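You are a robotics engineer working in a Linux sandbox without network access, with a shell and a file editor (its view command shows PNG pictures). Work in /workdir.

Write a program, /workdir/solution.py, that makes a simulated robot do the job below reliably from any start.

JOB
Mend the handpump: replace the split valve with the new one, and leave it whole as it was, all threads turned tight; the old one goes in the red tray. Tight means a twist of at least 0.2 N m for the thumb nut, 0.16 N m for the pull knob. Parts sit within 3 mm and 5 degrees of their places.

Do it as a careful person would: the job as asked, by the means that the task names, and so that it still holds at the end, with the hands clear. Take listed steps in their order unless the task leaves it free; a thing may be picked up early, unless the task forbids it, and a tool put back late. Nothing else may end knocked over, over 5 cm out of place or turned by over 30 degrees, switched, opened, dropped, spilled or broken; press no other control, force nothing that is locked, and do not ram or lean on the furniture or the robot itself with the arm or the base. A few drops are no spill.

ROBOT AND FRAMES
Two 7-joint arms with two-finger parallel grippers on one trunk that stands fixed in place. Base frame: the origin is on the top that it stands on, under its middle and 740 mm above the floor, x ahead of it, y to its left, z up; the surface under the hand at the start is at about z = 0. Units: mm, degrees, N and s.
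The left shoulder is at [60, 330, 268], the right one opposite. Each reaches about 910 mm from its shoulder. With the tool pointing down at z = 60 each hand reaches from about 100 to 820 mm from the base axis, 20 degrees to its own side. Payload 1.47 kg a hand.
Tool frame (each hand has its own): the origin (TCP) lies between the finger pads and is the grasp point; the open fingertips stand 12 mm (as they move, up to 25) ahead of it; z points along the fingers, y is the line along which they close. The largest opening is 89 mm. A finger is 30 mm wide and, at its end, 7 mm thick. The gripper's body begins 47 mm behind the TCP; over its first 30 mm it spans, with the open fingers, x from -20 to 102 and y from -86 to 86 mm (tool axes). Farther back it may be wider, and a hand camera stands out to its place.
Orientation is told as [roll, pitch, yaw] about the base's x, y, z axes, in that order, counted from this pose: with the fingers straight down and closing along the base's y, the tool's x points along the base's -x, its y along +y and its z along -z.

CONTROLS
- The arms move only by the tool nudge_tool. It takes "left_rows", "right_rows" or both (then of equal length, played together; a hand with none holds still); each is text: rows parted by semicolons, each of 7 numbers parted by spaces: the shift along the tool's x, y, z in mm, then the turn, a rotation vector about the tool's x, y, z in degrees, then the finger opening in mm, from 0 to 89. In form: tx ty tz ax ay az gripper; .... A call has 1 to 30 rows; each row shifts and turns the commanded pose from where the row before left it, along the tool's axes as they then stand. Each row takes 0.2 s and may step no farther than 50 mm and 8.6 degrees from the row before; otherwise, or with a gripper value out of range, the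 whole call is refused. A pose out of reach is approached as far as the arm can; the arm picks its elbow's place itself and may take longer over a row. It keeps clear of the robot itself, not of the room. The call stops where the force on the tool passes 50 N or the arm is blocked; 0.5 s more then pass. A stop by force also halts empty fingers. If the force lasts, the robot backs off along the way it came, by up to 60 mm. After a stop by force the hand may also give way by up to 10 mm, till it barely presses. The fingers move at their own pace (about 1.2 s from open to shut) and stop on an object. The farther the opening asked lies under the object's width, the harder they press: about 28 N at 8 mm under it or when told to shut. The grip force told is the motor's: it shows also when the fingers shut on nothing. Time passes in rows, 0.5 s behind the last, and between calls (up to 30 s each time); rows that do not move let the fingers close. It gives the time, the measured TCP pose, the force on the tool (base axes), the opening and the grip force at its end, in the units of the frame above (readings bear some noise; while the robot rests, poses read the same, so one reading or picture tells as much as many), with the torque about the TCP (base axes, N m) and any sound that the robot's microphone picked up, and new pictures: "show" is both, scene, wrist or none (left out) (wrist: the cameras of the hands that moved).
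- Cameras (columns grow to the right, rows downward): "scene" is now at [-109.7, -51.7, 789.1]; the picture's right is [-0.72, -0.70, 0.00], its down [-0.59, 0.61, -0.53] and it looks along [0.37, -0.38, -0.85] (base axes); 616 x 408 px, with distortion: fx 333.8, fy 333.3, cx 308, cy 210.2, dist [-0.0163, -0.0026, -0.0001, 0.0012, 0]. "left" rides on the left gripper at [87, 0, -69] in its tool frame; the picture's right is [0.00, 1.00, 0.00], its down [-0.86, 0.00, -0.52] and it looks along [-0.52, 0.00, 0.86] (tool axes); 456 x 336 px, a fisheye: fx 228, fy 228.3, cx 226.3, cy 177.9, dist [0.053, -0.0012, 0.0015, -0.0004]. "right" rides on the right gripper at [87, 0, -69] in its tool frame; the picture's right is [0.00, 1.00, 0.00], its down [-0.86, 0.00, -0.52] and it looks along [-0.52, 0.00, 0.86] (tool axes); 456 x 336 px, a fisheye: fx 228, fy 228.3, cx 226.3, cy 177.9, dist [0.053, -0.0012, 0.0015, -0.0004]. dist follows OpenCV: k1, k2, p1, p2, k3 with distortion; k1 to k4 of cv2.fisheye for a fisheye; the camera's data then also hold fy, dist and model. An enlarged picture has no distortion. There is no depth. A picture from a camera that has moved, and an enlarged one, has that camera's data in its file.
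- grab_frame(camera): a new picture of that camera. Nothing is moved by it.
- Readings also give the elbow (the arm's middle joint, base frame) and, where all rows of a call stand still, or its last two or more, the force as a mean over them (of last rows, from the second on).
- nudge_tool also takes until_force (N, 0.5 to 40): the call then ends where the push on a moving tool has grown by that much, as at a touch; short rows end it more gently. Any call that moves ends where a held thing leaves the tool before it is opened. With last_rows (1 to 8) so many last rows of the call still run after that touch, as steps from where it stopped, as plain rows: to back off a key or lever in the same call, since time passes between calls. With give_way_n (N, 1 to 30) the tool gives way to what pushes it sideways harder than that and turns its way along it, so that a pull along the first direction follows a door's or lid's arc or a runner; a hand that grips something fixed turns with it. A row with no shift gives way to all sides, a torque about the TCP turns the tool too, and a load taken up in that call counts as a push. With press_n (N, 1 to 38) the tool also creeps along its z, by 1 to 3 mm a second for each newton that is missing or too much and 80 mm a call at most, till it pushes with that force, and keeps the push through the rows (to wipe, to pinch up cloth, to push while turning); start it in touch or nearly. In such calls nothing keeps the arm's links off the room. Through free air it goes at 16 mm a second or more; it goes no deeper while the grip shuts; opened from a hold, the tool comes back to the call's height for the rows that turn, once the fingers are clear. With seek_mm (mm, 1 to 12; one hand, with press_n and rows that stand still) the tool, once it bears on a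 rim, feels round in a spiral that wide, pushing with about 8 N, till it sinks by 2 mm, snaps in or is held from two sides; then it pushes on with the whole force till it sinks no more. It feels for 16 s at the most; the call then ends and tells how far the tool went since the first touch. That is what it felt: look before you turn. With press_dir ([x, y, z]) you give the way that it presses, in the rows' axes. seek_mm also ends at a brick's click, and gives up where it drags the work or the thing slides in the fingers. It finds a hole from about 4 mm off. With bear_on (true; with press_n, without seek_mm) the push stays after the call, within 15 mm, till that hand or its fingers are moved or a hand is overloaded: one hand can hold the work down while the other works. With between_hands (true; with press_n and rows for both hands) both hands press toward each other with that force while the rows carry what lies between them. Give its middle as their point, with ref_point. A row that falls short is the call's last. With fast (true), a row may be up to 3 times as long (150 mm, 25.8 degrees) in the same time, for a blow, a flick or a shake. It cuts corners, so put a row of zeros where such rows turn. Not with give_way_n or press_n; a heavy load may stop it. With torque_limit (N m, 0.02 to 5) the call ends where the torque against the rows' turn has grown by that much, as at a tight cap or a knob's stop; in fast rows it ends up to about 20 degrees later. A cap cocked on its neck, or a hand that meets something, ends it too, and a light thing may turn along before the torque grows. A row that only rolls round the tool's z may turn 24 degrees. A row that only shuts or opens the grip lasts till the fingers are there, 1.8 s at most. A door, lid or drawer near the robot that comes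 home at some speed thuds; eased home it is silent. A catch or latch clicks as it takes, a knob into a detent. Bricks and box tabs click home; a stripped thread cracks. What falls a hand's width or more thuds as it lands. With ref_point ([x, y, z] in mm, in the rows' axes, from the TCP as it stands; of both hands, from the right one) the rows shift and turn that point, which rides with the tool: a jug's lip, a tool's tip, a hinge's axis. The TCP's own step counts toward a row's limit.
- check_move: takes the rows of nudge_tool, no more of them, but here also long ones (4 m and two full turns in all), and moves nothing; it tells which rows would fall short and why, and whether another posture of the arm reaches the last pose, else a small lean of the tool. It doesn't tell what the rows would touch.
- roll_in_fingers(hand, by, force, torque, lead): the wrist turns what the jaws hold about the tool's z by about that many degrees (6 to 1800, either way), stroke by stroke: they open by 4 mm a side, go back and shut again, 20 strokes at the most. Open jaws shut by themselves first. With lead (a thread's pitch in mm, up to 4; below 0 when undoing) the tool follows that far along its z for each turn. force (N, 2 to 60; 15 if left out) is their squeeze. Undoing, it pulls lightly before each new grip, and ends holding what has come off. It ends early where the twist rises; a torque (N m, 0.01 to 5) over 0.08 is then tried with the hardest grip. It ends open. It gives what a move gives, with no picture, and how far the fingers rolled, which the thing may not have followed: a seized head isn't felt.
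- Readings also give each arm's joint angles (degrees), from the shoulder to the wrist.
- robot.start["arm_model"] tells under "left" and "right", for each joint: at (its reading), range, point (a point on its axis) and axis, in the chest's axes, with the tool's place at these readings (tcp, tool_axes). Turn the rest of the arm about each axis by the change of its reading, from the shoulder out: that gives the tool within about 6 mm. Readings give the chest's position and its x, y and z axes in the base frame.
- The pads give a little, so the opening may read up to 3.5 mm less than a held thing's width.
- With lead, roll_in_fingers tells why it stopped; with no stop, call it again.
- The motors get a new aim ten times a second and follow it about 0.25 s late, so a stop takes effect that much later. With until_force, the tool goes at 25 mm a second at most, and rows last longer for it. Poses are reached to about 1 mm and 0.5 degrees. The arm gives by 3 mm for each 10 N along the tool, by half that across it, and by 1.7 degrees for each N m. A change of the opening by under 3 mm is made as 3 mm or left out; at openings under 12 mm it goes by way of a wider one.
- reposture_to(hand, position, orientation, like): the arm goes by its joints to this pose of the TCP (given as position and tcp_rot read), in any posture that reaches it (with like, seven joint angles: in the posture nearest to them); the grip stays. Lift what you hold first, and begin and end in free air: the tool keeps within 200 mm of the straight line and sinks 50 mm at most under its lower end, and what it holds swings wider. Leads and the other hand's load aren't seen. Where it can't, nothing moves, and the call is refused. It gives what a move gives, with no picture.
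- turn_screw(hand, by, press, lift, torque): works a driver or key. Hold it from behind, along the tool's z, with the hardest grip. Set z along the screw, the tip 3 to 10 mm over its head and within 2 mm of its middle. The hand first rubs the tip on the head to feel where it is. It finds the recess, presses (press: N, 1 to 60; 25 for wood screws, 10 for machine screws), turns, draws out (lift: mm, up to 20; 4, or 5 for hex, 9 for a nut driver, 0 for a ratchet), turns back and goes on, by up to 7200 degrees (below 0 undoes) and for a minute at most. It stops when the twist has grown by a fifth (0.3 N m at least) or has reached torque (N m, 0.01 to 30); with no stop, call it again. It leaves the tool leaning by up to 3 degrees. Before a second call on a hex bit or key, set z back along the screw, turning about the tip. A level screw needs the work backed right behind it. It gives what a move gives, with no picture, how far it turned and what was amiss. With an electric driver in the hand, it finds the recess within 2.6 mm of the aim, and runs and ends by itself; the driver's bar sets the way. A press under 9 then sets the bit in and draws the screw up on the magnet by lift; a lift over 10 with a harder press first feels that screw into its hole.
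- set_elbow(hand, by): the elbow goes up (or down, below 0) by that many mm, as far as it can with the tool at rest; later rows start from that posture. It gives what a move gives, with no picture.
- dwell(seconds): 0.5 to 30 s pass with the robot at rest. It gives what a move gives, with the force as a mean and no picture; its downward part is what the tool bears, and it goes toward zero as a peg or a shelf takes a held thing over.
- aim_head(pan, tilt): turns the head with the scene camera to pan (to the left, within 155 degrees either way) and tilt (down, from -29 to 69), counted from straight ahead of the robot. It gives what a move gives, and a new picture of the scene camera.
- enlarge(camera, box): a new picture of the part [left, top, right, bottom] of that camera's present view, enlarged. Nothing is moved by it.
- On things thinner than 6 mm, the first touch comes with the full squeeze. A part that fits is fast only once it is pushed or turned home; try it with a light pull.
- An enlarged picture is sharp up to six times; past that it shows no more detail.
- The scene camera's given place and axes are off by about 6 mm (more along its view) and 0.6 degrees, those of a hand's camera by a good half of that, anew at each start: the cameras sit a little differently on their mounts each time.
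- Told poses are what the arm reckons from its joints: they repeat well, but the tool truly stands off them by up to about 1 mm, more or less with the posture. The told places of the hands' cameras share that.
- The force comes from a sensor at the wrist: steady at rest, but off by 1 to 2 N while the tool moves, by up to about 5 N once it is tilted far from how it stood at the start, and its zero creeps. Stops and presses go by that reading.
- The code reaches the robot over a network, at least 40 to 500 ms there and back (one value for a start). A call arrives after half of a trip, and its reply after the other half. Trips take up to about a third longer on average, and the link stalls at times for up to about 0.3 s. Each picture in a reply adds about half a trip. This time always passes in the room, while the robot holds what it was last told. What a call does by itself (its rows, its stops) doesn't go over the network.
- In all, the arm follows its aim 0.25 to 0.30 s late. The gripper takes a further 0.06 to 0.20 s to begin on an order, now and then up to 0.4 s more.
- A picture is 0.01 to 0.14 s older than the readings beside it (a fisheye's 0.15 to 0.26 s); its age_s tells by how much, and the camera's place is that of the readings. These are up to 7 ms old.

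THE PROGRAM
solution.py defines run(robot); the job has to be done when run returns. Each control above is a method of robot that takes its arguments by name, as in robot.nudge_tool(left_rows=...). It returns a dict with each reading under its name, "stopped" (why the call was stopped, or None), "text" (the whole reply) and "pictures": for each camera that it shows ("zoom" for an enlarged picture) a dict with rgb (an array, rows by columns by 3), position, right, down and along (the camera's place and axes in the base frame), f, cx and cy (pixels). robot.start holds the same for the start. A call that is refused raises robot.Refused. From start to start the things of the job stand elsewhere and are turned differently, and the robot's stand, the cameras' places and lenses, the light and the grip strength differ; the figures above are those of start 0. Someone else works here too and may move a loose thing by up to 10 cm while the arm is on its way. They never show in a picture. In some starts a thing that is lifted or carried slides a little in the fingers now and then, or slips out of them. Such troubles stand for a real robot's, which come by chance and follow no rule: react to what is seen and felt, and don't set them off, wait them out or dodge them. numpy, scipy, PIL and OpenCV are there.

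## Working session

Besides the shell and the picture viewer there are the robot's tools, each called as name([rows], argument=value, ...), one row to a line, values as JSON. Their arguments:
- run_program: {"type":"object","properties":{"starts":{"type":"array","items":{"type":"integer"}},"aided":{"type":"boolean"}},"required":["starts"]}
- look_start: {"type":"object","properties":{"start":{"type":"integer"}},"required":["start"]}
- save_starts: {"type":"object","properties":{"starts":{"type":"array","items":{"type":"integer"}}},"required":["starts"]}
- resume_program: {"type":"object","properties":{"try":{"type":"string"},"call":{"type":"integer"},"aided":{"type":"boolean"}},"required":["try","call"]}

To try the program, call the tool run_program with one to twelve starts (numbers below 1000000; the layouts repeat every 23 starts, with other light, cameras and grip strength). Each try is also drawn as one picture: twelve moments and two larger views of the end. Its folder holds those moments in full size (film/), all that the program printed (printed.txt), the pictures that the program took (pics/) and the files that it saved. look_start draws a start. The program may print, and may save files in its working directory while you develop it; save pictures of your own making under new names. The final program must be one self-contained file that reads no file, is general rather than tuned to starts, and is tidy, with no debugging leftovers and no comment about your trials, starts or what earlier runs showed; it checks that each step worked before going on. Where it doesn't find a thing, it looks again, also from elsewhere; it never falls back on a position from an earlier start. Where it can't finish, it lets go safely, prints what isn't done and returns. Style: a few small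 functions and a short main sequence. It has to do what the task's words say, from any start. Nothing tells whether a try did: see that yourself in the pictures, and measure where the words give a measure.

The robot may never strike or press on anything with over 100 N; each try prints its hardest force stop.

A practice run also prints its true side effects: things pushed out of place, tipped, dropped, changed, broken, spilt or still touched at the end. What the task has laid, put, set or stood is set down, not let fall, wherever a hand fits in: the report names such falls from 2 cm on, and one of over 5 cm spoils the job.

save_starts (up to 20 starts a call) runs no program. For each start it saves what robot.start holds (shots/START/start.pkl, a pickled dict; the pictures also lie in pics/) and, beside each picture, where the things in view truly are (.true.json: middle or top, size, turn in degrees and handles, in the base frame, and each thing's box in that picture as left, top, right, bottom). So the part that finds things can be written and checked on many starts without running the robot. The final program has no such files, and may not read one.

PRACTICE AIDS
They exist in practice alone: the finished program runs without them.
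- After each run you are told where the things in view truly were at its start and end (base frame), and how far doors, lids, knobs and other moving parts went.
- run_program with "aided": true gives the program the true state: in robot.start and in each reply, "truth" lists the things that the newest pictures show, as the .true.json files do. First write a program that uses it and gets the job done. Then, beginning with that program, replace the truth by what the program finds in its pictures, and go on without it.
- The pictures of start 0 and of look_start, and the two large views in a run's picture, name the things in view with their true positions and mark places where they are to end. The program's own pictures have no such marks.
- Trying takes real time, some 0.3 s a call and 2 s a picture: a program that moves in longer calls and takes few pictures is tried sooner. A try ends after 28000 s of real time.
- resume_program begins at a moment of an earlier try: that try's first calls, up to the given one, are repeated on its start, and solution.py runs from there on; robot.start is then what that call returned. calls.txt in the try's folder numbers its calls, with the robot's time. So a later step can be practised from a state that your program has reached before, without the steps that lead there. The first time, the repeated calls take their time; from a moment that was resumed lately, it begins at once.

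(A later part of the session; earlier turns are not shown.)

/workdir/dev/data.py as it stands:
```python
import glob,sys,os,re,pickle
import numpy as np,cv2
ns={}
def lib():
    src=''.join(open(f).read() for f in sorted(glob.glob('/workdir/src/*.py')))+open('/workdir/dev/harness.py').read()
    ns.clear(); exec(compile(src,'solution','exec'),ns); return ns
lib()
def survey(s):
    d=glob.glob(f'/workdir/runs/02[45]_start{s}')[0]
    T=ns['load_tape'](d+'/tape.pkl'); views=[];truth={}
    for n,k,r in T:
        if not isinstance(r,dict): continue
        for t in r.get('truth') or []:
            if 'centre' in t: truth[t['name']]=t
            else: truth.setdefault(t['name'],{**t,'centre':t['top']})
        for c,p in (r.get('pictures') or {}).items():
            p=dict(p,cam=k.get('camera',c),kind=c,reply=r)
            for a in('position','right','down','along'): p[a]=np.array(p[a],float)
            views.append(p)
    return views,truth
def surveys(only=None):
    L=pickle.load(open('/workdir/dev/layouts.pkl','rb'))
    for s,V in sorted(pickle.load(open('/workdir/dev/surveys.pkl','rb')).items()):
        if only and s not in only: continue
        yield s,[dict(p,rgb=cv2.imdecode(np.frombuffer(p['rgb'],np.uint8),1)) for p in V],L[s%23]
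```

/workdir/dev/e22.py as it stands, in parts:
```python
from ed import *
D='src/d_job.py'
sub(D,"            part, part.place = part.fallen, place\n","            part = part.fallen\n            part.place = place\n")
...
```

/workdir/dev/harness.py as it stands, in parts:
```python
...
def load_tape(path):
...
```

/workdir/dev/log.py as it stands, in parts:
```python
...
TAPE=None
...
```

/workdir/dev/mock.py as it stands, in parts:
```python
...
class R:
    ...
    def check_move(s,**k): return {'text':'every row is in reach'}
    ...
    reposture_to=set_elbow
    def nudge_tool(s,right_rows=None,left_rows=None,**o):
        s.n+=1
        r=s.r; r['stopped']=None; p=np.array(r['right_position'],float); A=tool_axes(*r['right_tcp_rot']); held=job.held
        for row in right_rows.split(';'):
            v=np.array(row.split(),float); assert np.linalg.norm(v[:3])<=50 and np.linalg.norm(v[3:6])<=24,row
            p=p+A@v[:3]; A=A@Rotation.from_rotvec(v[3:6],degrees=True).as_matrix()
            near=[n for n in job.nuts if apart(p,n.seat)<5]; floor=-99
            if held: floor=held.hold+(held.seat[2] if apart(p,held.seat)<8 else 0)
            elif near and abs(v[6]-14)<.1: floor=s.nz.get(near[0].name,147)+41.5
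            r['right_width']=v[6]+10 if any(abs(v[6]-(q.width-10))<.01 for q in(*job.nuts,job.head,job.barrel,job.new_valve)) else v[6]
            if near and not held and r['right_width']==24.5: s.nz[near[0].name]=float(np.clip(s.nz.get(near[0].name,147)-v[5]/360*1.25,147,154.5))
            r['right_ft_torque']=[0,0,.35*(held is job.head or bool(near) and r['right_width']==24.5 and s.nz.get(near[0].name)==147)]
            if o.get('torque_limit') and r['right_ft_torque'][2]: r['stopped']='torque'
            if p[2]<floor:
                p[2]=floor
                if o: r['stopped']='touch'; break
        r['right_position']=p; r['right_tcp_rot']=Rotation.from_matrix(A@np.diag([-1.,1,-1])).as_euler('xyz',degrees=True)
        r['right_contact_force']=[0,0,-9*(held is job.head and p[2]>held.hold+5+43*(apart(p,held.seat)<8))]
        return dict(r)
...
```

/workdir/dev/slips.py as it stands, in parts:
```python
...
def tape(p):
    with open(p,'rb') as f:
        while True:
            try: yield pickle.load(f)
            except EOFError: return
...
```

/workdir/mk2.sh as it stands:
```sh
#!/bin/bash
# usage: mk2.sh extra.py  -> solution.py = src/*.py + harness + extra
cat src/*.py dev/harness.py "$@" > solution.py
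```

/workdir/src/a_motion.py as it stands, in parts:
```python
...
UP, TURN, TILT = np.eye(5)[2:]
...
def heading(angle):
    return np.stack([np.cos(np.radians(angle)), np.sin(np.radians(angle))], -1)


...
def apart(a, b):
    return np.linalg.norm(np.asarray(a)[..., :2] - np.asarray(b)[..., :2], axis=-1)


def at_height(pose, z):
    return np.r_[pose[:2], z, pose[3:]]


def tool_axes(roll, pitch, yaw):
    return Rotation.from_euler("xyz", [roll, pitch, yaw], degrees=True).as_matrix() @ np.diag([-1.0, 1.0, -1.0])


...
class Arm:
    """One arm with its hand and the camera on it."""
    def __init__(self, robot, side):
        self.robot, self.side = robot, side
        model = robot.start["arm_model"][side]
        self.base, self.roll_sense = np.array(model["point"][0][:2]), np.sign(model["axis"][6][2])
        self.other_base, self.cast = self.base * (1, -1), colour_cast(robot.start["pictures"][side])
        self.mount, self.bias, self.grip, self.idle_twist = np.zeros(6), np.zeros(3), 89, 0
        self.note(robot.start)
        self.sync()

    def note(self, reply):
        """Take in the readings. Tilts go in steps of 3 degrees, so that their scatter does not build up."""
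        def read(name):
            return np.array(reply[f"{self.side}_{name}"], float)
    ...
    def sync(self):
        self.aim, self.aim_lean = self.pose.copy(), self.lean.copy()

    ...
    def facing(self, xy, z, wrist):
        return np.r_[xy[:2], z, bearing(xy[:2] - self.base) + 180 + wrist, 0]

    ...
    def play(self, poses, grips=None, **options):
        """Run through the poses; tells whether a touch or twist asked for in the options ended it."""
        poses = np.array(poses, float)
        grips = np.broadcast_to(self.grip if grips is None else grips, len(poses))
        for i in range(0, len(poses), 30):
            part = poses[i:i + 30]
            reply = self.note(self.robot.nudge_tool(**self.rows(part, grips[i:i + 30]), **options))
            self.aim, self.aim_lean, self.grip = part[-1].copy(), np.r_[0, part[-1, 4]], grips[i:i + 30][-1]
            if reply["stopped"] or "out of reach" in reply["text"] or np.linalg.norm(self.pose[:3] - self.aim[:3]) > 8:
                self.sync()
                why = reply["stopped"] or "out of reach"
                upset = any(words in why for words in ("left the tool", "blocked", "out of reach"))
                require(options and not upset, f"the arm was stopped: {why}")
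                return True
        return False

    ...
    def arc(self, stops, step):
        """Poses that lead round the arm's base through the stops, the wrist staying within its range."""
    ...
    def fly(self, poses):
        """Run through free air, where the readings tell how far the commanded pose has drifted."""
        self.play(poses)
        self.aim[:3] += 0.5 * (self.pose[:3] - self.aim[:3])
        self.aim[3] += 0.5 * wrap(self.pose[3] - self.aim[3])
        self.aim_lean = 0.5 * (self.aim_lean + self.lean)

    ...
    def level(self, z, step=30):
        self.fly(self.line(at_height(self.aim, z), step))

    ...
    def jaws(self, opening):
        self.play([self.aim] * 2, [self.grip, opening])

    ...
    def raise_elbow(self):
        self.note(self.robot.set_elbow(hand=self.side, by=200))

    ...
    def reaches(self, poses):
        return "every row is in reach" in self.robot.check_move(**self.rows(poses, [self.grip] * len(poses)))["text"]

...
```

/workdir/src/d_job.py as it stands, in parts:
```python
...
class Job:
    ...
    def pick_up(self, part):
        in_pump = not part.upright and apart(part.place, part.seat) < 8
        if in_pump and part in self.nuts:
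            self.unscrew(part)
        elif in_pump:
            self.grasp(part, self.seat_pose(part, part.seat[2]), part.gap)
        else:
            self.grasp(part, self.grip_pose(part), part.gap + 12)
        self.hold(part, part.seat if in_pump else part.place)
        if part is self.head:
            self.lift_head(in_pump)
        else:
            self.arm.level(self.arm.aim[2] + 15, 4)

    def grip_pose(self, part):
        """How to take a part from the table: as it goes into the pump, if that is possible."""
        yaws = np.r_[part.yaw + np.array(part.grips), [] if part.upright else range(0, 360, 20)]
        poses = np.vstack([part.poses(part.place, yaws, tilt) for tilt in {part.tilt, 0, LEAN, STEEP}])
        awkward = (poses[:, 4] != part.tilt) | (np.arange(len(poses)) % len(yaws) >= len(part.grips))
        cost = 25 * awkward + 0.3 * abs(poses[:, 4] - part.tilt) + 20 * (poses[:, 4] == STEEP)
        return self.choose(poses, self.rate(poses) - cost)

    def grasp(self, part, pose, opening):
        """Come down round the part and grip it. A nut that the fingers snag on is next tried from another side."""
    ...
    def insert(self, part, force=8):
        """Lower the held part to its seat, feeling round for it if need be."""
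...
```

```bash
cd /workdir; ls runs/058_start431; grep -n "let go\|felt\|rest" runs/059_start431/log.txt | head -9| cut -c1-140; grep -v check_move runs/058_start431/calls.txt | awk '$2>800 && $2<975' | tr '\n' ';' | sed 's/nudge_tool/N/g; s/ s / /g'; ls runs/058_start431/film
```

```text
calls.txt
film
film.png
pics
printed.txt
solution.py
1:  46.1 #25 rest left [ 59.9 689.1 429.7 -90.    0. ]
48: 294.6 #169 let go first thumb nut [ 287.6   39.9   31.  -119.9    0. ] dz 0.0 w 25.2 F [-0.2 -0.4  0. ] phi 2 J [ 14.  -3. 137.]
130: 684.8 #344 let go second thumb nut [ 276.9 -225.6   32.2  179.9   -3. ] dz 1.2 w 23.7 F [-0.4  0.3  0. ] phi -26 J [-17. -13. 173.]
131: 691.6 #348 felt [  63.7 -176.3    0. ] 44.8 [ 0.17 -0.66  0.  ]
139: 740.7 #372 let go head [ 359.  -115.   167.9  135.     0. ] dz 2.9 w 39.2 F [-0.1  0.4 -8.6] phi -81 J [-18. -34. 143.]
145: 789.4 #394 let go barrel [361.   27.3  75.9 -90.   -3. ] dz -0.1 w 51.9 F [ 0.   0.2 -3. ] phi 40 J [ 19. -42. 126.]
153: 846.8 #426 let go split valve [ 184.6  -50.7   39.7 -140.1   -3. ] dz 4.7 w 15.5 F [ 0.2 -0.2  0.1] phi -26 J [ -6. -26. 160.]
164: 903.0 #461 let go new valve [216.6  76.1  38.2   0.  -15. ] dz 3.2 w 15.5 F [ 0.  -0.4  0. ] phi 111 J [ 13. -15. 139.]
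173: 950.6 #490 let go new valve [  64.3 -175.7   59.6 -101.6   -3. ] dz 0.6 w 15.5 F [-0.1  0.1 -0.3] phi -10 J [-106.  -77.  181.]
400 800.9 N;401 802.1 N;402 804.2 N;403 806.1 N;404 807.6 N;406 809.3 N;407 810.3 set_elbow;408 814.1 N;409 815.5 reposture_to;410 821.2 N;411 822.1 N;412 823.0 N;413 823.9 N;414 824.8 N;415 827.4 N;416 828.9 N;417 830.8 N;420 833.7 N;421 835.4 set_elbow;422 838.0 N;423 838.2 grab_frame;424 838.5 enlarge;427 841.1 N;428 850.2 N;429 853.5 N;430 854.8 N;431 856.1 N;432 857.6 N;435 861.6 N;436 861.8 grab_frame;437 862.1 enlarge;438 863.7 N;439 865.8 N;440 867.4 N;443 871.2 N;444 878.2 N;445 878.3 grab_frame;446 878.6 enlarge;448 880.0 N;450 882.6 N;451 886.9 N;452 887.8 N;453 888.7 N;454 889.6 N;455 890.5 N;456 893.2 N;457 894.9 N;458 896.4 N;459 898.4 N;460 899.9 N;463 902.0 N;464 903.7 set_elbow;465 906.2 N;466 906.4 grab_frame;467 906.6 enlarge;470 911.6 N;471 911.8 grab_frame;472 912.1 enlarge;527 924.1 N;528 928.3 N;529 928.4 grab_frame;530 928.7 enlarge;531 930.3 N;532 932.4 N;533 933.7 N;588 944.6 N;589 947.5 N;590 947.7 grab_frame;591 948.0 enlarge;592 949.5 N;593 951.6 N;594 952.9 N;649 963.7 N;650 966.6 N;651 966.8 grab_frame;652 967.1 enlarge;653 968.7 N;654 970.8 N;655 972.3 N;00_0s.png
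01_35s.png
02_68s.png
03_123s.png
04_178s.png
05_257s.png
06_361s.png
07_501s.png
08_653s.png
09_808s.png
10_944s.png
11_1050s.png
```

View /workdir/runs/058_start431/film.png

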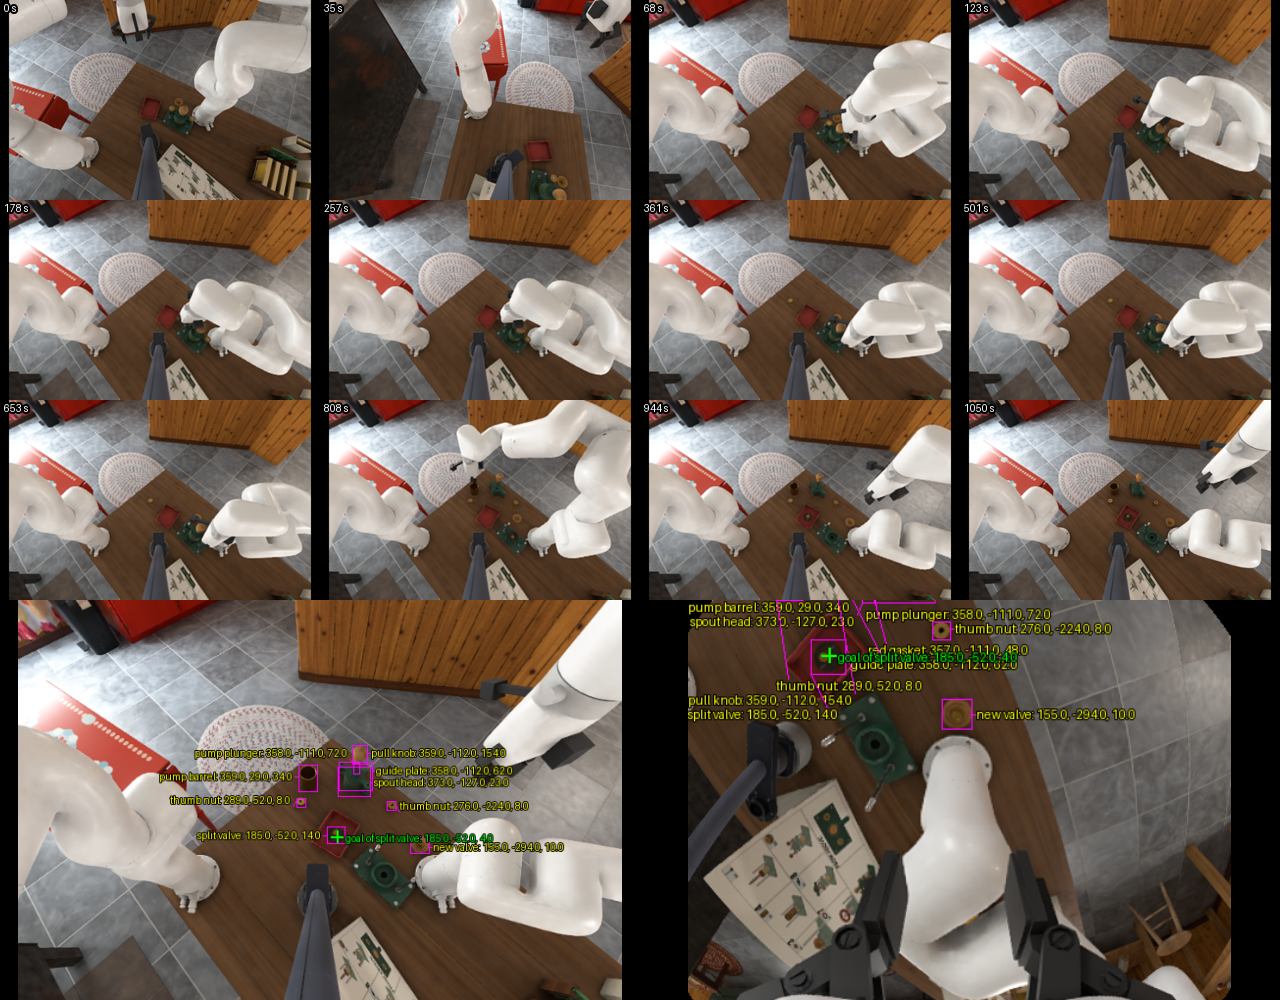

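```bash
cd /workdir; cat > dev/probe431.py <<'E'
_manage=Job.manage
def _m(s,name,step,*a):
    if name=='put in the new valve':
        TAPE.old=TAPE.old[:len(TAPE.log)]
        r=TAPE._r.start; s.arm.note(r); s.arm.sync(); s.arm.grip=round(s.arm.width)
        s.nuts[0].place[:2]=289,52
        ok=_manage(s,name,step,*a); print('RESULT',ok); return False
    return _manage(s,name,step,*a)
Job.manage=_m
REPLAY=('/workdir/runs/059_start431/tape.pkl',None)
E
./mk2.sh dev/log.py dev/probe431.py
```

```text
(no output)
```

resume_program(try="058_start431", call=459)

```text
start 431: the program ran to its end; ended at 1094 s after 615 calls; force stops 0; side effects: none; picture: runs/060_start431/film.png
truly, at the start (base frame, mm): new valve middle [180.0, -224.0, 10.0], turned -152.0 degrees; pump barrel middle [64.0, -177.0, 62.0], turned 45.0 degrees; spout head middle [79.0, -192.0, 111.0], turned 45.0 degrees; guide plate middle [64.0, -177.0, 151.0], turned 45.0 degrees; thumb nut middle [27.0, -214.0, 155.0], turned 45.0 degrees; thumb nut middle [100.0, -140.0, 155.0], turned 45.0 degrees; pull knob middle [64.0, -177.0, 197.0], turned 45.0 degrees; red tray top [185.0, -52.0, 4.0], turned 148.0 degrees; red tray middle [185.0, -52.0, 12.0], turned 148.0 degrees
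truly, at the end (base frame, mm): new valve middle [155.0, -294.0, 10.0], turned -150.0 degrees; pump barrel middle [359.0, 29.0, 34.0], turned 57.0 degrees; pump plunger middle [358.0, -111.0, 72.0], turned 45.0 degrees; spout head middle [373.0, -127.0, 23.0], turned 45.0 degrees; guide plate middle [358.0, -112.0, 62.0], turned 45.0 degrees; thumb nut middle [276.0, -224.0, 8.0], turned -23.0 degrees; thumb nut middle [289.0, 52.0, 8.0], turned 82.0 degrees; pull knob middle [359.0, -112.0, 154.0], turned 45.0 degrees; split valve middle [185.0, -52.0, 14.0], turned 7.0 degrees; red tray top [185.0, -52.0, 4.0], turned 148.0 degrees
put in the new valve: the arm cannot reach the place
put in the new valve: the arm cannot reach the place
put in the new valve: the arm cannot reach the place
put in the new valve: the arm cannot reach the place
put in the new valve: the arm cannot reach the place
put in the new valve: the arm cannot reach the place
put in the new valve: the arm cannot reach the place
put in the new valve: the arm cannot reach the place
RESULT False
Not done: put in the new valve; put back the barrel; put back the head; run down the second nut; run down the first nut; make the first nut snug; tighten the second nut; tighten the first nut; try the second nut again
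sim 1094 real 285 calls 1051
```

```bash
cd /workdir; sed -n '154,185p' runs/060_start431/log.txt | cut -c1-200; cat > /tmp/cm.py <<'E'
import sys; sys.path.insert(0,'/workdir/dev')
from data import *
T=ns['load_tape']('/workdir/runs/060_start431/tape.pkl')
n=0
for i,(name,k,r) in enumerate(T):
    if i>440 and name=='check_move' and 'every row' not in r['text']:
        rows=k['right_rows'].split(';'); n+=1
        if n<40 and n%3==1: print(i,len(rows),r['text'][:420].replace('\n',' / '))
print(n)
E
python3 /tmp/cm.py
```

```text
 856.0 #433  travel [184.6 -51.1 260.  245.9   0. ] J [ 74. -34.  -7. 142.  -4.  72.   4.]
 856.0 #435 patch tray [185.  -50.7   0. ] 145 []
 911.0 #443  travel [ 180.4 -222.7  155.   161.7    0. ] J [ 53. -75. -12. 176. -11.  78.  71.]
 911.0 #445    rings 3 12 [ 191.6 -225.9] [11.1 -3.2] 0.06
 911.0 #445 not seen new valve [ 180.4 -222.7    0. ]
 916.4 #448  travel [ 180.4 -222.7  340.   221.7    0. ] J [ 80. -68. -16. 142. -15. 105.  29.]
 916.4 #450    rings 3 150 [ 156.4 -293.6] [-24.1 -70.9] 0.73
 933.0 #506  travel [ 156.4 -293.6  255.   200.7    0. ] J [ 66. -91. -16. 160. -17. 111.  40.]
 933.0 #508    rings 3 12 [ 155.6 -294. ] [-0.79 -0.41] 0.78
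 933.0 #508 locate new valve [ 155.6 -294.     0. ]
 933.0 #522 !! pick_up the arm cannot reach the place
 954.6 #581  travel [ 155.6 -294.   255.   200.6    0. ] J [ 66. -91. -16. 160. -17. 111.  40.]
 954.6 #583    rings 3 12 [ 155.3 -293.9] [-0.22  0.12] 0.78
 954.6 #583 locate new valve [ 155.3 -293.9    0. ]
 954.6 #597 !! pick_up the arm cannot reach the place
 976.2 #656  travel [ 155.3 -293.9  255.   200.8    0. ] J [ 66. -91. -16. 160. -16. 111.  40.]
 976.2 #658    rings 3 12 [ 155.7 -294. ] [ 0.38 -0.16] 0.78
 976.2 #658 locate new valve [ 155.7 -294.     0. ]
 976.2 #672 !! pick_up the arm cannot reach the place
 998.2 #731  travel [ 155.7 -294.   255.   200.6    0. ] J [ 66. -91. -16. 160. -17. 111.  40.]
 998.2 #733    rings 3 12 [ 155.5 -293.8] [-0.18  0.22] 0.78
 998.2 #733 locate new valve [ 155.5 -293.8    0. ]
 998.2 #747 !! pick_up the arm cannot reach the place
1020.0 #806  travel [ 155.5 -293.8  255.   200.8    0. ] J [ 67. -91. -16. 160. -17. 111.  40.]
1020.0 #808    rings 3 12 [ 155.8 -294. ] [ 0.23 -0.17] 0.77
1020.0 #808 locate new valve [ 155.8 -294.     0. ]
1020.0 #822 !! pick_up the arm cannot reach the place
1042.0 #881  travel [ 155.8 -294.   255.   200.6    0. ] J [ 66. -91. -16. 160. -17. 111.  40.]
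1042.0 #883    rings 3 12 [ 155.7 -293.9] [-0.04  0.06] 0.79
1042.0 #883 locate new valve [ 155.7 -293.9    0. ]
1042.0 #897 !! pick_up the arm cannot reach the place
1063.6 #956  travel [ 155.7 -293.9  255.   200.7    0. ] J [ 66. -91. -16. 160. -17. 111.  40.]
451 12 right hand would fall short: row 12 (row 12: the arm would meet the robot's body; short by 81.0 mm and 0.0 degrees; no clear posture reaches the last pose from here)
454 18 right hand would fall short: row 18 (row 18: the arm would meet the robot's body; short by 115.0 mm and 0.0 degrees; no clear posture reaches the last pose from here)
457 12 right hand would fall short: row 12 (row 12: the arm would meet the robot's body; short by 115.0 mm and 0.0 degrees; no clear posture reaches the last pose from here)
460 18 right hand would fall short: row 18 (row 18: the arm would meet the robot's body; short by 115.0 mm and 0.0 degrees; no clear posture reaches the last pose from here)
463 20 right hand would fall short: row 20 (row 20: the arm would meet the robot's body; short by 115.0 mm and 0.0 degrees; no clear posture reaches the last pose from here)
466 20 right hand would fall short: row 20 (row 20: the arm would meet the robot's body; short by 123.0 mm and 0.0 degrees; no clear posture reaches the last pose from here)
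469 22 right hand would fall short: row 22 (row 22: the arm would meet the robot's body; short by 113.0 mm and 0.0 degrees; no clear posture reaches the last pose from here)
472 24 right hand would fall short: row 24 (row 24: the arm would meet the robot's body; short by 82.0 mm and 0.0 degrees; no clear posture reaches the last pose from here; it does with the tool turned by [-5.0, 14.0, 0.0] degrees about the base axes)
475 7 right hand would fall short: row 7 (row 7: the arm would meet the robot's body; short by 84.0 mm and 0.0 degrees; no clear posture reaches the last pose from here; it does with the tool turned by [-10.0, 11.0, 0.0] degrees about the base axes)
478 24 right hand would fall short: row 24 (row 24: the arm would meet the robot's body; short by 32.0 mm and 0.0 degrees; no clear posture reaches the last pose from here; it does with the tool turned by [-5.0, 14.0, 0.0] degrees about the base axes)
481 7 right hand would fall short: row 7 (row 7: the arm would meet the robot's body; short by 32.0 mm and 0.0 degrees; no clear posture reaches the last pose from here; it does with the tool turned by [-10.0, 11.0, 0.0] degrees about the base axes)
484 17 right hand would fall short: row 17 (row 17: the arm would meet the robot's body; short by 34.0 mm and 0.0 degrees; no clear posture reaches the last pose from here; it does with the tool turned by [5.0, 14.0, 0.0] degrees about the base axes)
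487 15 right hand would fall short: row 15 (row 15: the arm would meet the robot's body; short by 67.0 mm and 0.0 degrees; no clear posture reaches the last pose from here; it does with the tool turned by [-3.0, 30.0, 0.0] degrees about the base axes)
528
```

```bash
cd /workdir; cat > /tmp/cm.py <<'E'
import sys; sys.path.insert(0,'/workdir/dev')
from data import *
from scipy.spatial.transform import Rotation
np.set_printoptions(precision=0,suppress=True)
T=ns['load_tape']('/workdir/runs/060_start431/tape.pkl')
for i,(name,k,r) in enumerate(T[:523]):
    if isinstance(r,dict) and 'right_position' in r: p0=np.array(r['right_position']); A0=ns['tool_axes'](*r['right_tcp_rot'])
    if i>508 and name=='check_move':
        p,A=p0.copy(),A0.copy(); P=[]
        for row in k['right_rows'].split(';'):
            v=np.array(row.split(),float); p=p+A@v[:3]; A=A@Rotation.from_rotvec(v[3:6],degrees=True).as_matrix(); P.append(p)
        print(i,len(P),P[-2][2].round(),p,Rotation.from_matrix(A@np.diag([-1.,1,-1])).as_euler('xyz',degrees=True),r['text'][28:330].replace('\n',' / '))
print(T[0][2]['arm_model']['right'])
E
python3 /tmp/cm.py
```

```text
509 8 255.0 [ 154. -294.   40.] [  0. -24. 180.]  row 8 (row 8: the arm would meet the robot's body; short by 143.0 mm and 0.0 degrees; no clear posture reaches the last pose from here)
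510 15 255.0 [ 154. -294.   40.] [  0. -24. 180.]  row 15 (row 15: the arm would meet the robot's body; short by 143.0 mm and 0.0 degrees; no clear posture reaches the last pose from here)
511 10 255.0 [ 154. -294.   40.] [  0. -24. 160.]  row 10 (row 10: the arm would meet the robot's body; short by 145.0 mm and 0.0 degrees; no clear posture reaches the last pose from here)
512 16 255.0 [ 154. -294.   40.] [  0. -24. 160.]  row 16 (row 16: the arm would meet the robot's body; short by 145.0 mm and 0.0 degrees; no clear posture reaches the last pose from here)
513 8 255.0 [ 154. -294.   40.] [   0.  -24. -160.]  row 8 (row 8: the arm would meet the robot's body; short by 70.0 mm and 0.0 degrees; no clear posture reaches the last pose from here; it does with the tool turned by [-13.0, -5.0, 6.0] degrees about the base axes)
514 23 255.0 [ 154. -294.   40.] [   0.  -24. -160.]  row 23 (row 23: the arm would meet the robot's body; short by 70.0 mm and 0.0 degrees; no clear posture reaches the last pose from here; it does with the tool turned by [-13.0, -5.0, 6.0] degrees about the base axes)
515 8 255.0 [ 154. -294.   40.] [  -0.  -24. -140.]  row 8 (row 8: the arm would meet the robot's body; short by 71.0 mm and 0.0 degrees; no clear posture reaches the last pose from here)
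516 15 255.0 [ 154. -294.   40.] [  -0.  -24. -140.]  row 15 (row 15: the arm would meet the robot's body; short by 71.0 mm and 0.0 degrees; no clear posture reaches the last pose from here)
517 13 255.0 [ 154. -294.   40.] [  0. -24. 140.]  row 13 (row 13: the arm would meet the robot's body; short by 215.0 mm and 2.0 degrees; no clear posture reaches the last pose from here)
518 17 255.0 [ 154. -294.   40.] [  0. -24. 140.]  row 16, 17 (row 16: the arm would meet the robot's body; short by 9.0 mm and 1.0 degrees; no clear posture reaches the last pose from here)
519 10 255.0 [ 154. -294.   40.] [  -0.  -24. -120.]  row 10 (row 10: the arm would meet the robot's body; short by 144.0 mm and 0.0 degrees; no clear posture reaches the last pose from here)
520 16 255.0 [ 154. -294.   40.] [  -0.  -24. -120.]  row 16 (row 16: the arm would meet the robot's body; short by 144.0 mm and 0.0 degrees; no clear posture reaches the last pose from here)
521 12 255.0 [ 154. -294.   40.] [  -0.  -24. -100.]  row 12 (row 12: the arm would meet the robot's body; short by 215.0 mm and 2.0 degrees; no clear posture reaches the last pose from here)
522 17 255.0 [ 154. -294.   40.] [  -0.  -24. -100.]  row 16, 17 (row 16: the arm would meet the robot's body; short by 9.0 mm and 1.0 degrees; no clear posture reaches the last pose from here)
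{'at': [-62.9, -20.74, 27.43, 100.0, 9.42, 98.35, 144.31], 'range': [[-175.0, 175.0], [-116.0, 118.0], [-175.0, 175.0], [-3.0, 181.0], [-175.0, 175.0], [-95.0, 178.0], [-175.0, 175.0]], 'point': [[60.0, -330.0, 0.0], [60.0, -330.0, 0.0], [12.7, -237.6, 274.0], [54.1, -265.4, 290.6], [327.9, -445.7, 416.6], [327.9, -445.7, 416.6], [389.8, -490.1, 319.7]], 'axis': [[0.0, 0.0, 1.0], [0.8902, 0.4556, 0.0], [-0.1613, 0.3152, 0.9352], [0.5938, 0.7879, -0.1631], [0.8043, -0.5757, 0.1472], [0.5822, 0.813, -0.0012], [0.001, -0.0022, -1.0]], 'slides': [False, False, False, False, False, False, False], 'tcp': [389.9, -490.4, 169.9], 'tool_axes': [[-1.0, -0.0015, -0.001], [-0.0015, 1.0, -0.0022], [0.001, -0.0022, -1.0]]}
```

```bash
cd /workdir; cat > dev/probe_reach.py <<'E'
def run(robot):
    st=load_tape('/workdir/runs/059_start431/tape.pkl')[0][2]
    class P:
        start=st
        def __getattr__(s,n): return getattr(robot,n)
    arm=Arm(P(),'right'); arm.note(robot.start); arm.sync(); print(arm.pose,arm.joints)
    arm.level(300); arm.fly(arm.arc([arm.facing(arm.base+260*heading(21),300,0)],35)); arm.raise_elbow(); print(arm.pose,arm.joints)
    for r in (90,101,115,130):
      print('r',r)
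      for tilt in (-15,-24,-30,-36,-42,24,36,48,60):
        line=''
        for w in (range(-60,61,20) if tilt<0 else (-170,-155,-140,-125,125,140,155,170)):
            g=arm.facing(arm.base+r*heading(21),35+0.2*abs(tilt),w); g[4]=tilt
            out=np.r_[np.sin(np.radians(tilt))*heading(g[3]),np.cos(np.radians(tilt)),0,0]
            top=arm.facing(arm.base+260*heading(21),300,w); top[4]=tilt
            way=arm.arc([top],35)
            t=robot.check_move(**arm.rows([*way[::3],way[-1],g+150*out,g],[38]*40))['text']
            line+=' '+('OK' if 'every row' in t else 'p.' if 'no clear posture' not in t else '..')
        print('  ',tilt,line)
E
./mk2.sh dev/probe_reach.py
```

```text
(no output)
```

resume_program(try="058_start431", call=459)

```text
start 431: the program ran to its end; ended at 954 s after 271 calls; force stops 0; side effects: none; picture: runs/061_start431/film.png
truly, at the start (base frame, mm): new valve middle [180.0, -224.0, 10.0], turned -152.0 degrees; pump barrel middle [64.0, -177.0, 62.0], turned 45.0 degrees; spout head middle [79.0, -192.0, 111.0], turned 45.0 degrees; guide plate middle [64.0, -177.0, 151.0], turned 45.0 degrees; thumb nut middle [27.0, -214.0, 155.0], turned 45.0 degrees; thumb nut middle [100.0, -140.0, 155.0], turned 45.0 degrees; pull knob middle [64.0, -177.0, 197.0], turned 45.0 degrees; red tray top [185.0, -52.0, 4.0], turned 148.0 degrees; red tray middle [185.0, -52.0, 12.0], turned 148.0 degrees
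truly, at the end (base frame, mm): new valve middle [155.0, -294.0, 10.0], turned -150.0 degrees; pump barrel middle [359.0, 29.0, 34.0], turned 57.0 degrees; pump plunger middle [358.0, -111.0, 72.0], turned 45.0 degrees; spout head middle [373.0, -127.0, 23.0], turned 45.0 degrees; guide plate middle [358.0, -112.0, 62.0], turned 45.0 degrees; thumb nut middle [276.0, -224.0, 8.0], turned -23.0 degrees; thumb nut middle [289.0, 52.0, 8.0], turned 82.0 degrees; pull knob middle [359.0, -112.0, 154.0], turned 45.0 degrees; split valve middle [185.0, -52.0, 14.0], turned 7.0 degrees; red tray top [185.0, -52.0, 4.0], turned 148.0 degrees; red tray middle [185.0, -52.0, 12.0], turned 148.0 degrees
[ 180.5 -224.3   87.9 -159.7  -15. ] [ 66.1 -49.3 -37.6 173.9 -24.   65.8  35.8]
[ 303.3 -236.5  299.9 -159.3    0. ] [ 43.1 -45.7 -15.  141.1 -11.   83.9  13.1]
r 90
   -15  .. .. .. .. .. .. ..
   -24  .. .. .. OK .. .. ..
   -30  .. .. .. OK .. .. ..
   -36  .. .. .. OK .. .. ..
   -42  .. .. .. OK .. .. ..
   24  .. .. .. .. .. .. .. ..
   36  .. .. .. .. .. .. .. ..
   48  OK .. .. .. .. .. .. ..
   60  OK .. .. .. .. .. .. ..
r 101
   -15  .. .. .. .. .. .. ..
   -24  .. .. .. OK .. .. ..
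   -30  .. .. .. OK .. .. ..
   -36  .. .. .. OK .. .. ..
   -42  .. .. .. OK .. .. ..
   24  .. .. .. .. .. .. .. ..
   36  .. .. .. .. .. .. .. ..
   48  OK .. .. .. .. .. .. OK
   60  OK .. .. .. .. .. .. OK
r 115
   -15  .. .. OK OK OK .. ..
   -24  .. .. OK OK OK .. ..
   -30  .. .. OK OK OK .. ..
   -36  .. .. OK OK OK .. ..
   -42  .. .. OK OK OK .. ..
   24  .. .. .. .. .. .. .. ..
   36  OK OK .. .. .. .. OK OK
   48  OK OK .. .. .. .. OK OK
   60  OK OK .. .. .. .. OK OK
r 130
   -15  .. OK OK OK OK OK ..
   -24  .. OK OK OK OK OK ..
   -30  .. OK OK OK OK OK ..
   -36  .. OK OK OK OK OK ..
   -42  .. OK OK OK OK OK ..
   24  .. .. OK .. .. OK OK ..
   36  OK OK OK .. .. OK OK OK
   48  OK OK OK .. .. OK OK OK
   60  OK OK OK .. .. OK OK OK
```

```bash
cd /workdir; cat > dev/probe_reach.py <<'E'
def run(robot):
    st=load_tape('/workdir/runs/059_start431/tape.pkl')[0][2]
    class P:
        start=st
        def __getattr__(s,n): return getattr(robot,n)
    arm=Arm(P(),'right'); arm.note(robot.start); arm.sync()
    arm.level(300); arm.fly(arm.arc([arm.facing(arm.base+101*heading(21),255,0)],35)); print(arm.pose,arm.joints)
    for r in (90,101,110,120):
      print('r',r)
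      for tilt in (-15,-24,-30,-36):
        line=''
        for out in (0,25,60):
          line+=' |'
          for w in (-12,-6,0,6,12):
            g=arm.facing(arm.base+r*heading(21),35+0.2*abs(tilt),w); g[4]=tilt
            top=arm.facing(arm.base+(r+out)*heading(21),255,w); top[4]=tilt
            way=arm.arc([top],35)
            t=robot.check_move(**arm.rows([*way,g+30*UP,g],[38]*40))['text']
            line+=' '+('OK' if 'every row' in t else 'p.' if 'no clear posture' not in t else '..')
        print('  ',tilt,line)
E
./mk2.sh dev/probe_reach.py
```

```text
(no output)
```

resume_program(try="058_start431", call=459)

```text
start 431: the program ran to its end; ended at 947 s after 242 calls; force stops 0; side effects: none; picture: runs/062_start431/film.png
truly, at the start (base frame, mm): new valve middle [180.0, -224.0, 10.0], turned -152.0 degrees; pump barrel middle [64.0, -177.0, 62.0], turned 45.0 degrees; spout head middle [79.0, -192.0, 111.0], turned 45.0 degrees; guide plate middle [64.0, -177.0, 151.0], turned 45.0 degrees; thumb nut middle [27.0, -214.0, 155.0], turned 45.0 degrees; thumb nut middle [100.0, -140.0, 155.0], turned 45.0 degrees; pull knob middle [64.0, -177.0, 197.0], turned 45.0 degrees; red tray top [185.0, -52.0, 4.0], turned 148.0 degrees; red tray middle [185.0, -52.0, 12.0], turned 148.0 degrees
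truly, at the end (base frame, mm): new valve middle [155.0, -294.0, 10.0], turned -150.0 degrees; pump barrel middle [359.0, 29.0, 34.0], turned 57.0 degrees; pump plunger middle [358.0, -111.0, 72.0], turned 45.0 degrees; spout head middle [373.0, -127.0, 23.0], turned 45.0 degrees; red gasket middle [357.0, -111.0, 48.0], turned 45.0 degrees; guide plate middle [358.0, -112.0, 62.0], turned 45.0 degrees; thumb nut middle [276.0, -224.0, 8.0], turned -23.0 degrees; thumb nut middle [289.0, 52.0, 8.0], turned 82.0 degrees; pull knob middle [359.0, -112.0, 154.0], turned 45.0 degrees; split valve middle [185.0, -52.0, 14.0], turned 7.0 degrees; red tray top [185.0, -52.0, 4.0], turned 148.0 degrees; red tray middle [185.0, -52.0, 12.0], turned 148.0 degrees
[ 154.6 -293.6  255.  -159.2    0. ] [ 63.5 -90.9 -14.7 160.2 -15.7 110.1  37.5]
r 90
   -15  | .. .. .. .. .. | .. .. .. .. .. | .. .. .. .. ..
   -24  | .. .. .. OK .. | .. .. p. OK .. | .. .. p. OK ..
   -30  | .. .. .. OK .. | .. .. .. OK .. | .. .. .. OK ..
   -36  | .. .. .. OK .. | .. .. .. OK .. | .. .. .. OK ..
r 101
   -15  | .. .. .. .. .. | .. .. .. .. .. | .. .. .. .. ..
   -24  | .. OK OK OK OK | .. OK OK OK OK | .. OK OK OK OK
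   -30  | .. OK OK OK OK | .. OK OK OK OK | .. OK OK OK OK
   -36  | .. OK OK OK OK | .. OK OK OK OK | .. OK OK OK OK
r 110
   -15  | OK OK OK OK OK | OK OK OK OK OK | OK OK OK OK OK
   -24  | OK OK OK OK OK | OK OK OK OK OK | OK OK OK OK OK
   -30  | OK OK OK OK OK | OK OK OK OK OK | OK OK OK OK OK
   -36  | OK OK OK OK OK | OK OK OK OK OK | OK OK OK OK OK
r 120
   -15  | OK OK OK OK OK | OK OK OK OK OK | OK OK OK OK OK
   -24  | OK OK OK OK OK | OK OK OK OK OK | OK OK OK OK OK
   -30  | OK OK OK OK OK | OK OK OK OK OK | OK OK OK OK OK
   -36  | OK OK OK OK OK | OK OK OK OK OK | OK OK OK OK OK
```

```bash
cd /workdir; cat > dev/probe_reach.py <<'E'
def run(robot):
    T=load_tape('/workdir/runs/060_start431/tape.pkl'); st=T[0][2]
    class P:
        start=st
        def __getattr__(s,n): return getattr(robot,n)
    arm=Arm(P(),'right'); arm.note(robot.start); arm.sync()
    arm.level(300); arm.fly(arm.arc([arm.facing(arm.base+101*heading(21),255,0)],35)); print(arm.pose,arm.joints,arm.width)
    print(T[513][1]['right_rows'][-170:]); print(robot.check_move(**T[513][1])['text'][:200])
    for r in (94,97,99,101,103,106):
        line=''
        for mid in (0,1):
          line+=' |'
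          for w in (-6,-3,0,3,6,9,12,15):
            g=arm.facing(arm.base+r*heading(21),39.8,w); g[4]=-24
            way=arm.arc([at_height(g,255)],35)
            t=robot.check_move(**arm.rows([*way,*[g+30*UP]*mid,g],[38]*40))['text']
            line+=' '+('OK' if 'every row' in t else 'p.' if 'no clear posture' not in t else '..')
        print('  ',r,line)
E
./mk2.sh dev/probe_reach.py
```

```text
(no output)
```

resume_program(try="058_start431", call=459)

```text
start 431: the program ran to its end; ended at 921 s after 99 calls; force stops 0; side effects: none; picture: runs/063_start431/film.png
truly, at the start (base frame, mm): new valve middle [180.0, -224.0, 10.0], turned -152.0 degrees; pump barrel middle [64.0, -177.0, 62.0], turned 45.0 degrees; spout head middle [79.0, -192.0, 111.0], turned 45.0 degrees; guide plate middle [64.0, -177.0, 151.0], turned 45.0 degrees; thumb nut middle [27.0, -214.0, 155.0], turned 45.0 degrees; thumb nut middle [100.0, -140.0, 155.0], turned 45.0 degrees; pull knob middle [64.0, -177.0, 197.0], turned 45.0 degrees; red tray top [185.0, -52.0, 4.0], turned 148.0 degrees; red tray middle [185.0, -52.0, 12.0], turned 148.0 degrees
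truly, at the end (base frame, mm): new valve middle [155.0, -294.0, 10.0], turned -150.0 degrees; pump barrel middle [359.0, 29.0, 34.0], turned 57.0 degrees; pump plunger middle [358.0, -111.0, 72.0], turned 45.0 degrees; spout head middle [373.0, -127.0, 23.0], turned 45.0 degrees; red gasket middle [357.0, -111.0, 48.0], turned 45.0 degrees; guide plate middle [358.0, -112.0, 62.0], turned 45.0 degrees; thumb nut middle [276.0, -224.0, 8.0], turned -23.0 degrees; thumb nut middle [289.0, 52.0, 8.0], turned 82.0 degrees; pull knob middle [359.0, -112.0, 154.0], turned 45.0 degrees; split valve middle [185.0, -52.0, 14.0], turned 7.0 degrees; red tray top [185.0, -52.0, 4.0], turned 148.0 degrees; red tray middle [185.0, -52.0, 12.0], turned 148.0 degrees
[ 154.7 -293.8  255.5 -159.4    0. ] [ 63.5 -90.6 -14.5 160.  -15.7 110.1  37.6] 88.3
0.045 0.044 -5.854 0.166 38.000; -0.144 0.019 0.046 0.041 -4.098 0.113 38.000; -0.070 0.009 0.028 0.023 -2.049 0.055 38.000; 87.530 0.000 196.595 0.000 0.000 0.000 38.000
every row is in reach
   94  | .. OK OK OK OK OK OK .. | .. OK OK OK OK OK OK ..
   97  | OK OK OK OK OK OK OK OK | OK OK OK OK OK OK OK OK
   99  | OK OK OK OK OK OK OK OK | OK OK OK OK OK OK OK OK
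   101  | OK OK OK OK OK OK OK OK | OK OK OK OK OK OK OK OK
   103  | OK OK OK OK OK OK OK OK | OK OK OK OK OK OK OK OK
   106  | OK OK OK OK OK OK OK OK | OK OK OK OK OK OK OK OK
```

```bash
cd /workdir; python3 - <<'E'
def sub(f,a,b):
    s=open(f).read(); assert s.count(a)==1,(f,a); open(f,'w').write(s.replace(a,b))
sub('src/d_job.py','''        else:
            self.grasp(part, self.grip_pose(part), part.gap + 12)
''','''        else:
            if apart(part.place, self.arm.base) < 125:
                self.arm.jaws(89)  # open fingers are shorter, and pass on both sides of the arm's base
            self.grasp(part, self.grip_pose(part), max(part.gap + 12, self.arm.grip))
''')
E
grep -n "jaws(" src/d_job.py; ./mk2.sh dev/log.py dev/probe431.py
```

```text
225:        self.arm.jaws(part.gap + 12)
239:                self.arm.jaws(89)  # open fingers are shorter, and pass on both sides of the arm's base
258:        arm.jaws(opening)
266:        arm.jaws(part.width - 10)
312:        arm.jaws(part.gap + 12)
326:        arm.jaws(part.gap)
434:        arm.jaws(nut.gap)
438:        arm.jaws(14)
506:        self.arm.jaws(nut.gap)
527:            arm.jaws(min(arm.width + 10, 89))
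```

resume_program(try="058_start431", call=459)

```text
start 431: the program ran to its end; ended at 1203 s after 1302 calls; force stops 0; side effects: none; picture: runs/064_start431/film.png
truly, at the start (base frame, mm): new valve middle [180.0, -224.0, 10.0], turned -152.0 degrees; pump barrel middle [64.0, -177.0, 62.0], turned 45.0 degrees; spout head middle [79.0, -192.0, 111.0], turned 45.0 degrees; guide plate middle [64.0, -177.0, 151.0], turned 45.0 degrees; thumb nut middle [27.0, -214.0, 155.0], turned 45.0 degrees; thumb nut middle [100.0, -140.0, 155.0], turned 45.0 degrees; pull knob middle [64.0, -177.0, 197.0], turned 45.0 degrees; red tray top [185.0, -52.0, 4.0], turned 148.0 degrees; red tray middle [185.0, -52.0, 12.0], turned 148.0 degrees
truly, at the end (base frame, mm): new valve middle [155.0, -295.0, 10.0], turned -151.0 degrees; pump barrel middle [359.0, 29.0, 34.0], turned 57.0 degrees; pump plunger middle [358.0, -111.0, 72.0], turned 45.0 degrees; spout head middle [373.0, -127.0, 23.0], turned 45.0 degrees; guide plate middle [358.0, -112.0, 62.0], turned 45.0 degrees; thumb nut middle [276.0, -224.0, 8.0], turned -23.0 degrees; thumb nut middle [289.0, 52.0, 8.0], turned 82.0 degrees; pull knob middle [359.0, -112.0, 154.0], turned 45.0 degrees; split valve middle [185.0, -52.0, 14.0], turned 7.0 degrees; red tray top [185.0, -52.0, 4.0], turned 148.0 degrees; red tray middle [185.0, -52.0, 12.0], turned 148.0 degrees; leaflet middle [-266.0, -147.0, 133.0], turned 34.0 degrees
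put in the new valve: the arm was stopped: out of reach
put in the new valve: the arm cannot reach the place
put in the new valve: the arm cannot reach the place
put in the new valve: the arm cannot reach the place
put in the new valve: the arm cannot reach the place
put in the new valve: the arm cannot reach the place
put in the new valve: the arm cannot reach the place
put in the new valve: the arm cannot reach the place
RESULT False
clear the hand: the arm cannot reach the place
clear the hand: the arm cannot reach the place
clear the hand: the arm cannot reach the place
clear the hand: the arm cannot reach the place
clear the hand: the arm cannot reach the place
clear the hand: the arm cannot reach the place
clear the hand: the arm cannot reach the place
clear the hand: the arm cannot reach the place
let go: the arm was stopped: out of reach
let go: the arm was stopped: out of reach
let go: the arm was stopped: out of reach
let go: the arm was stopped: out of reach
Not done: put in the new valve; put back the barrel; put back the head; run down the second nut; run down the first nut; make the first nut snug; tighten the second nut; tighten the first nut; try the second nut again
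sim 1203 real 810 calls 1738
```

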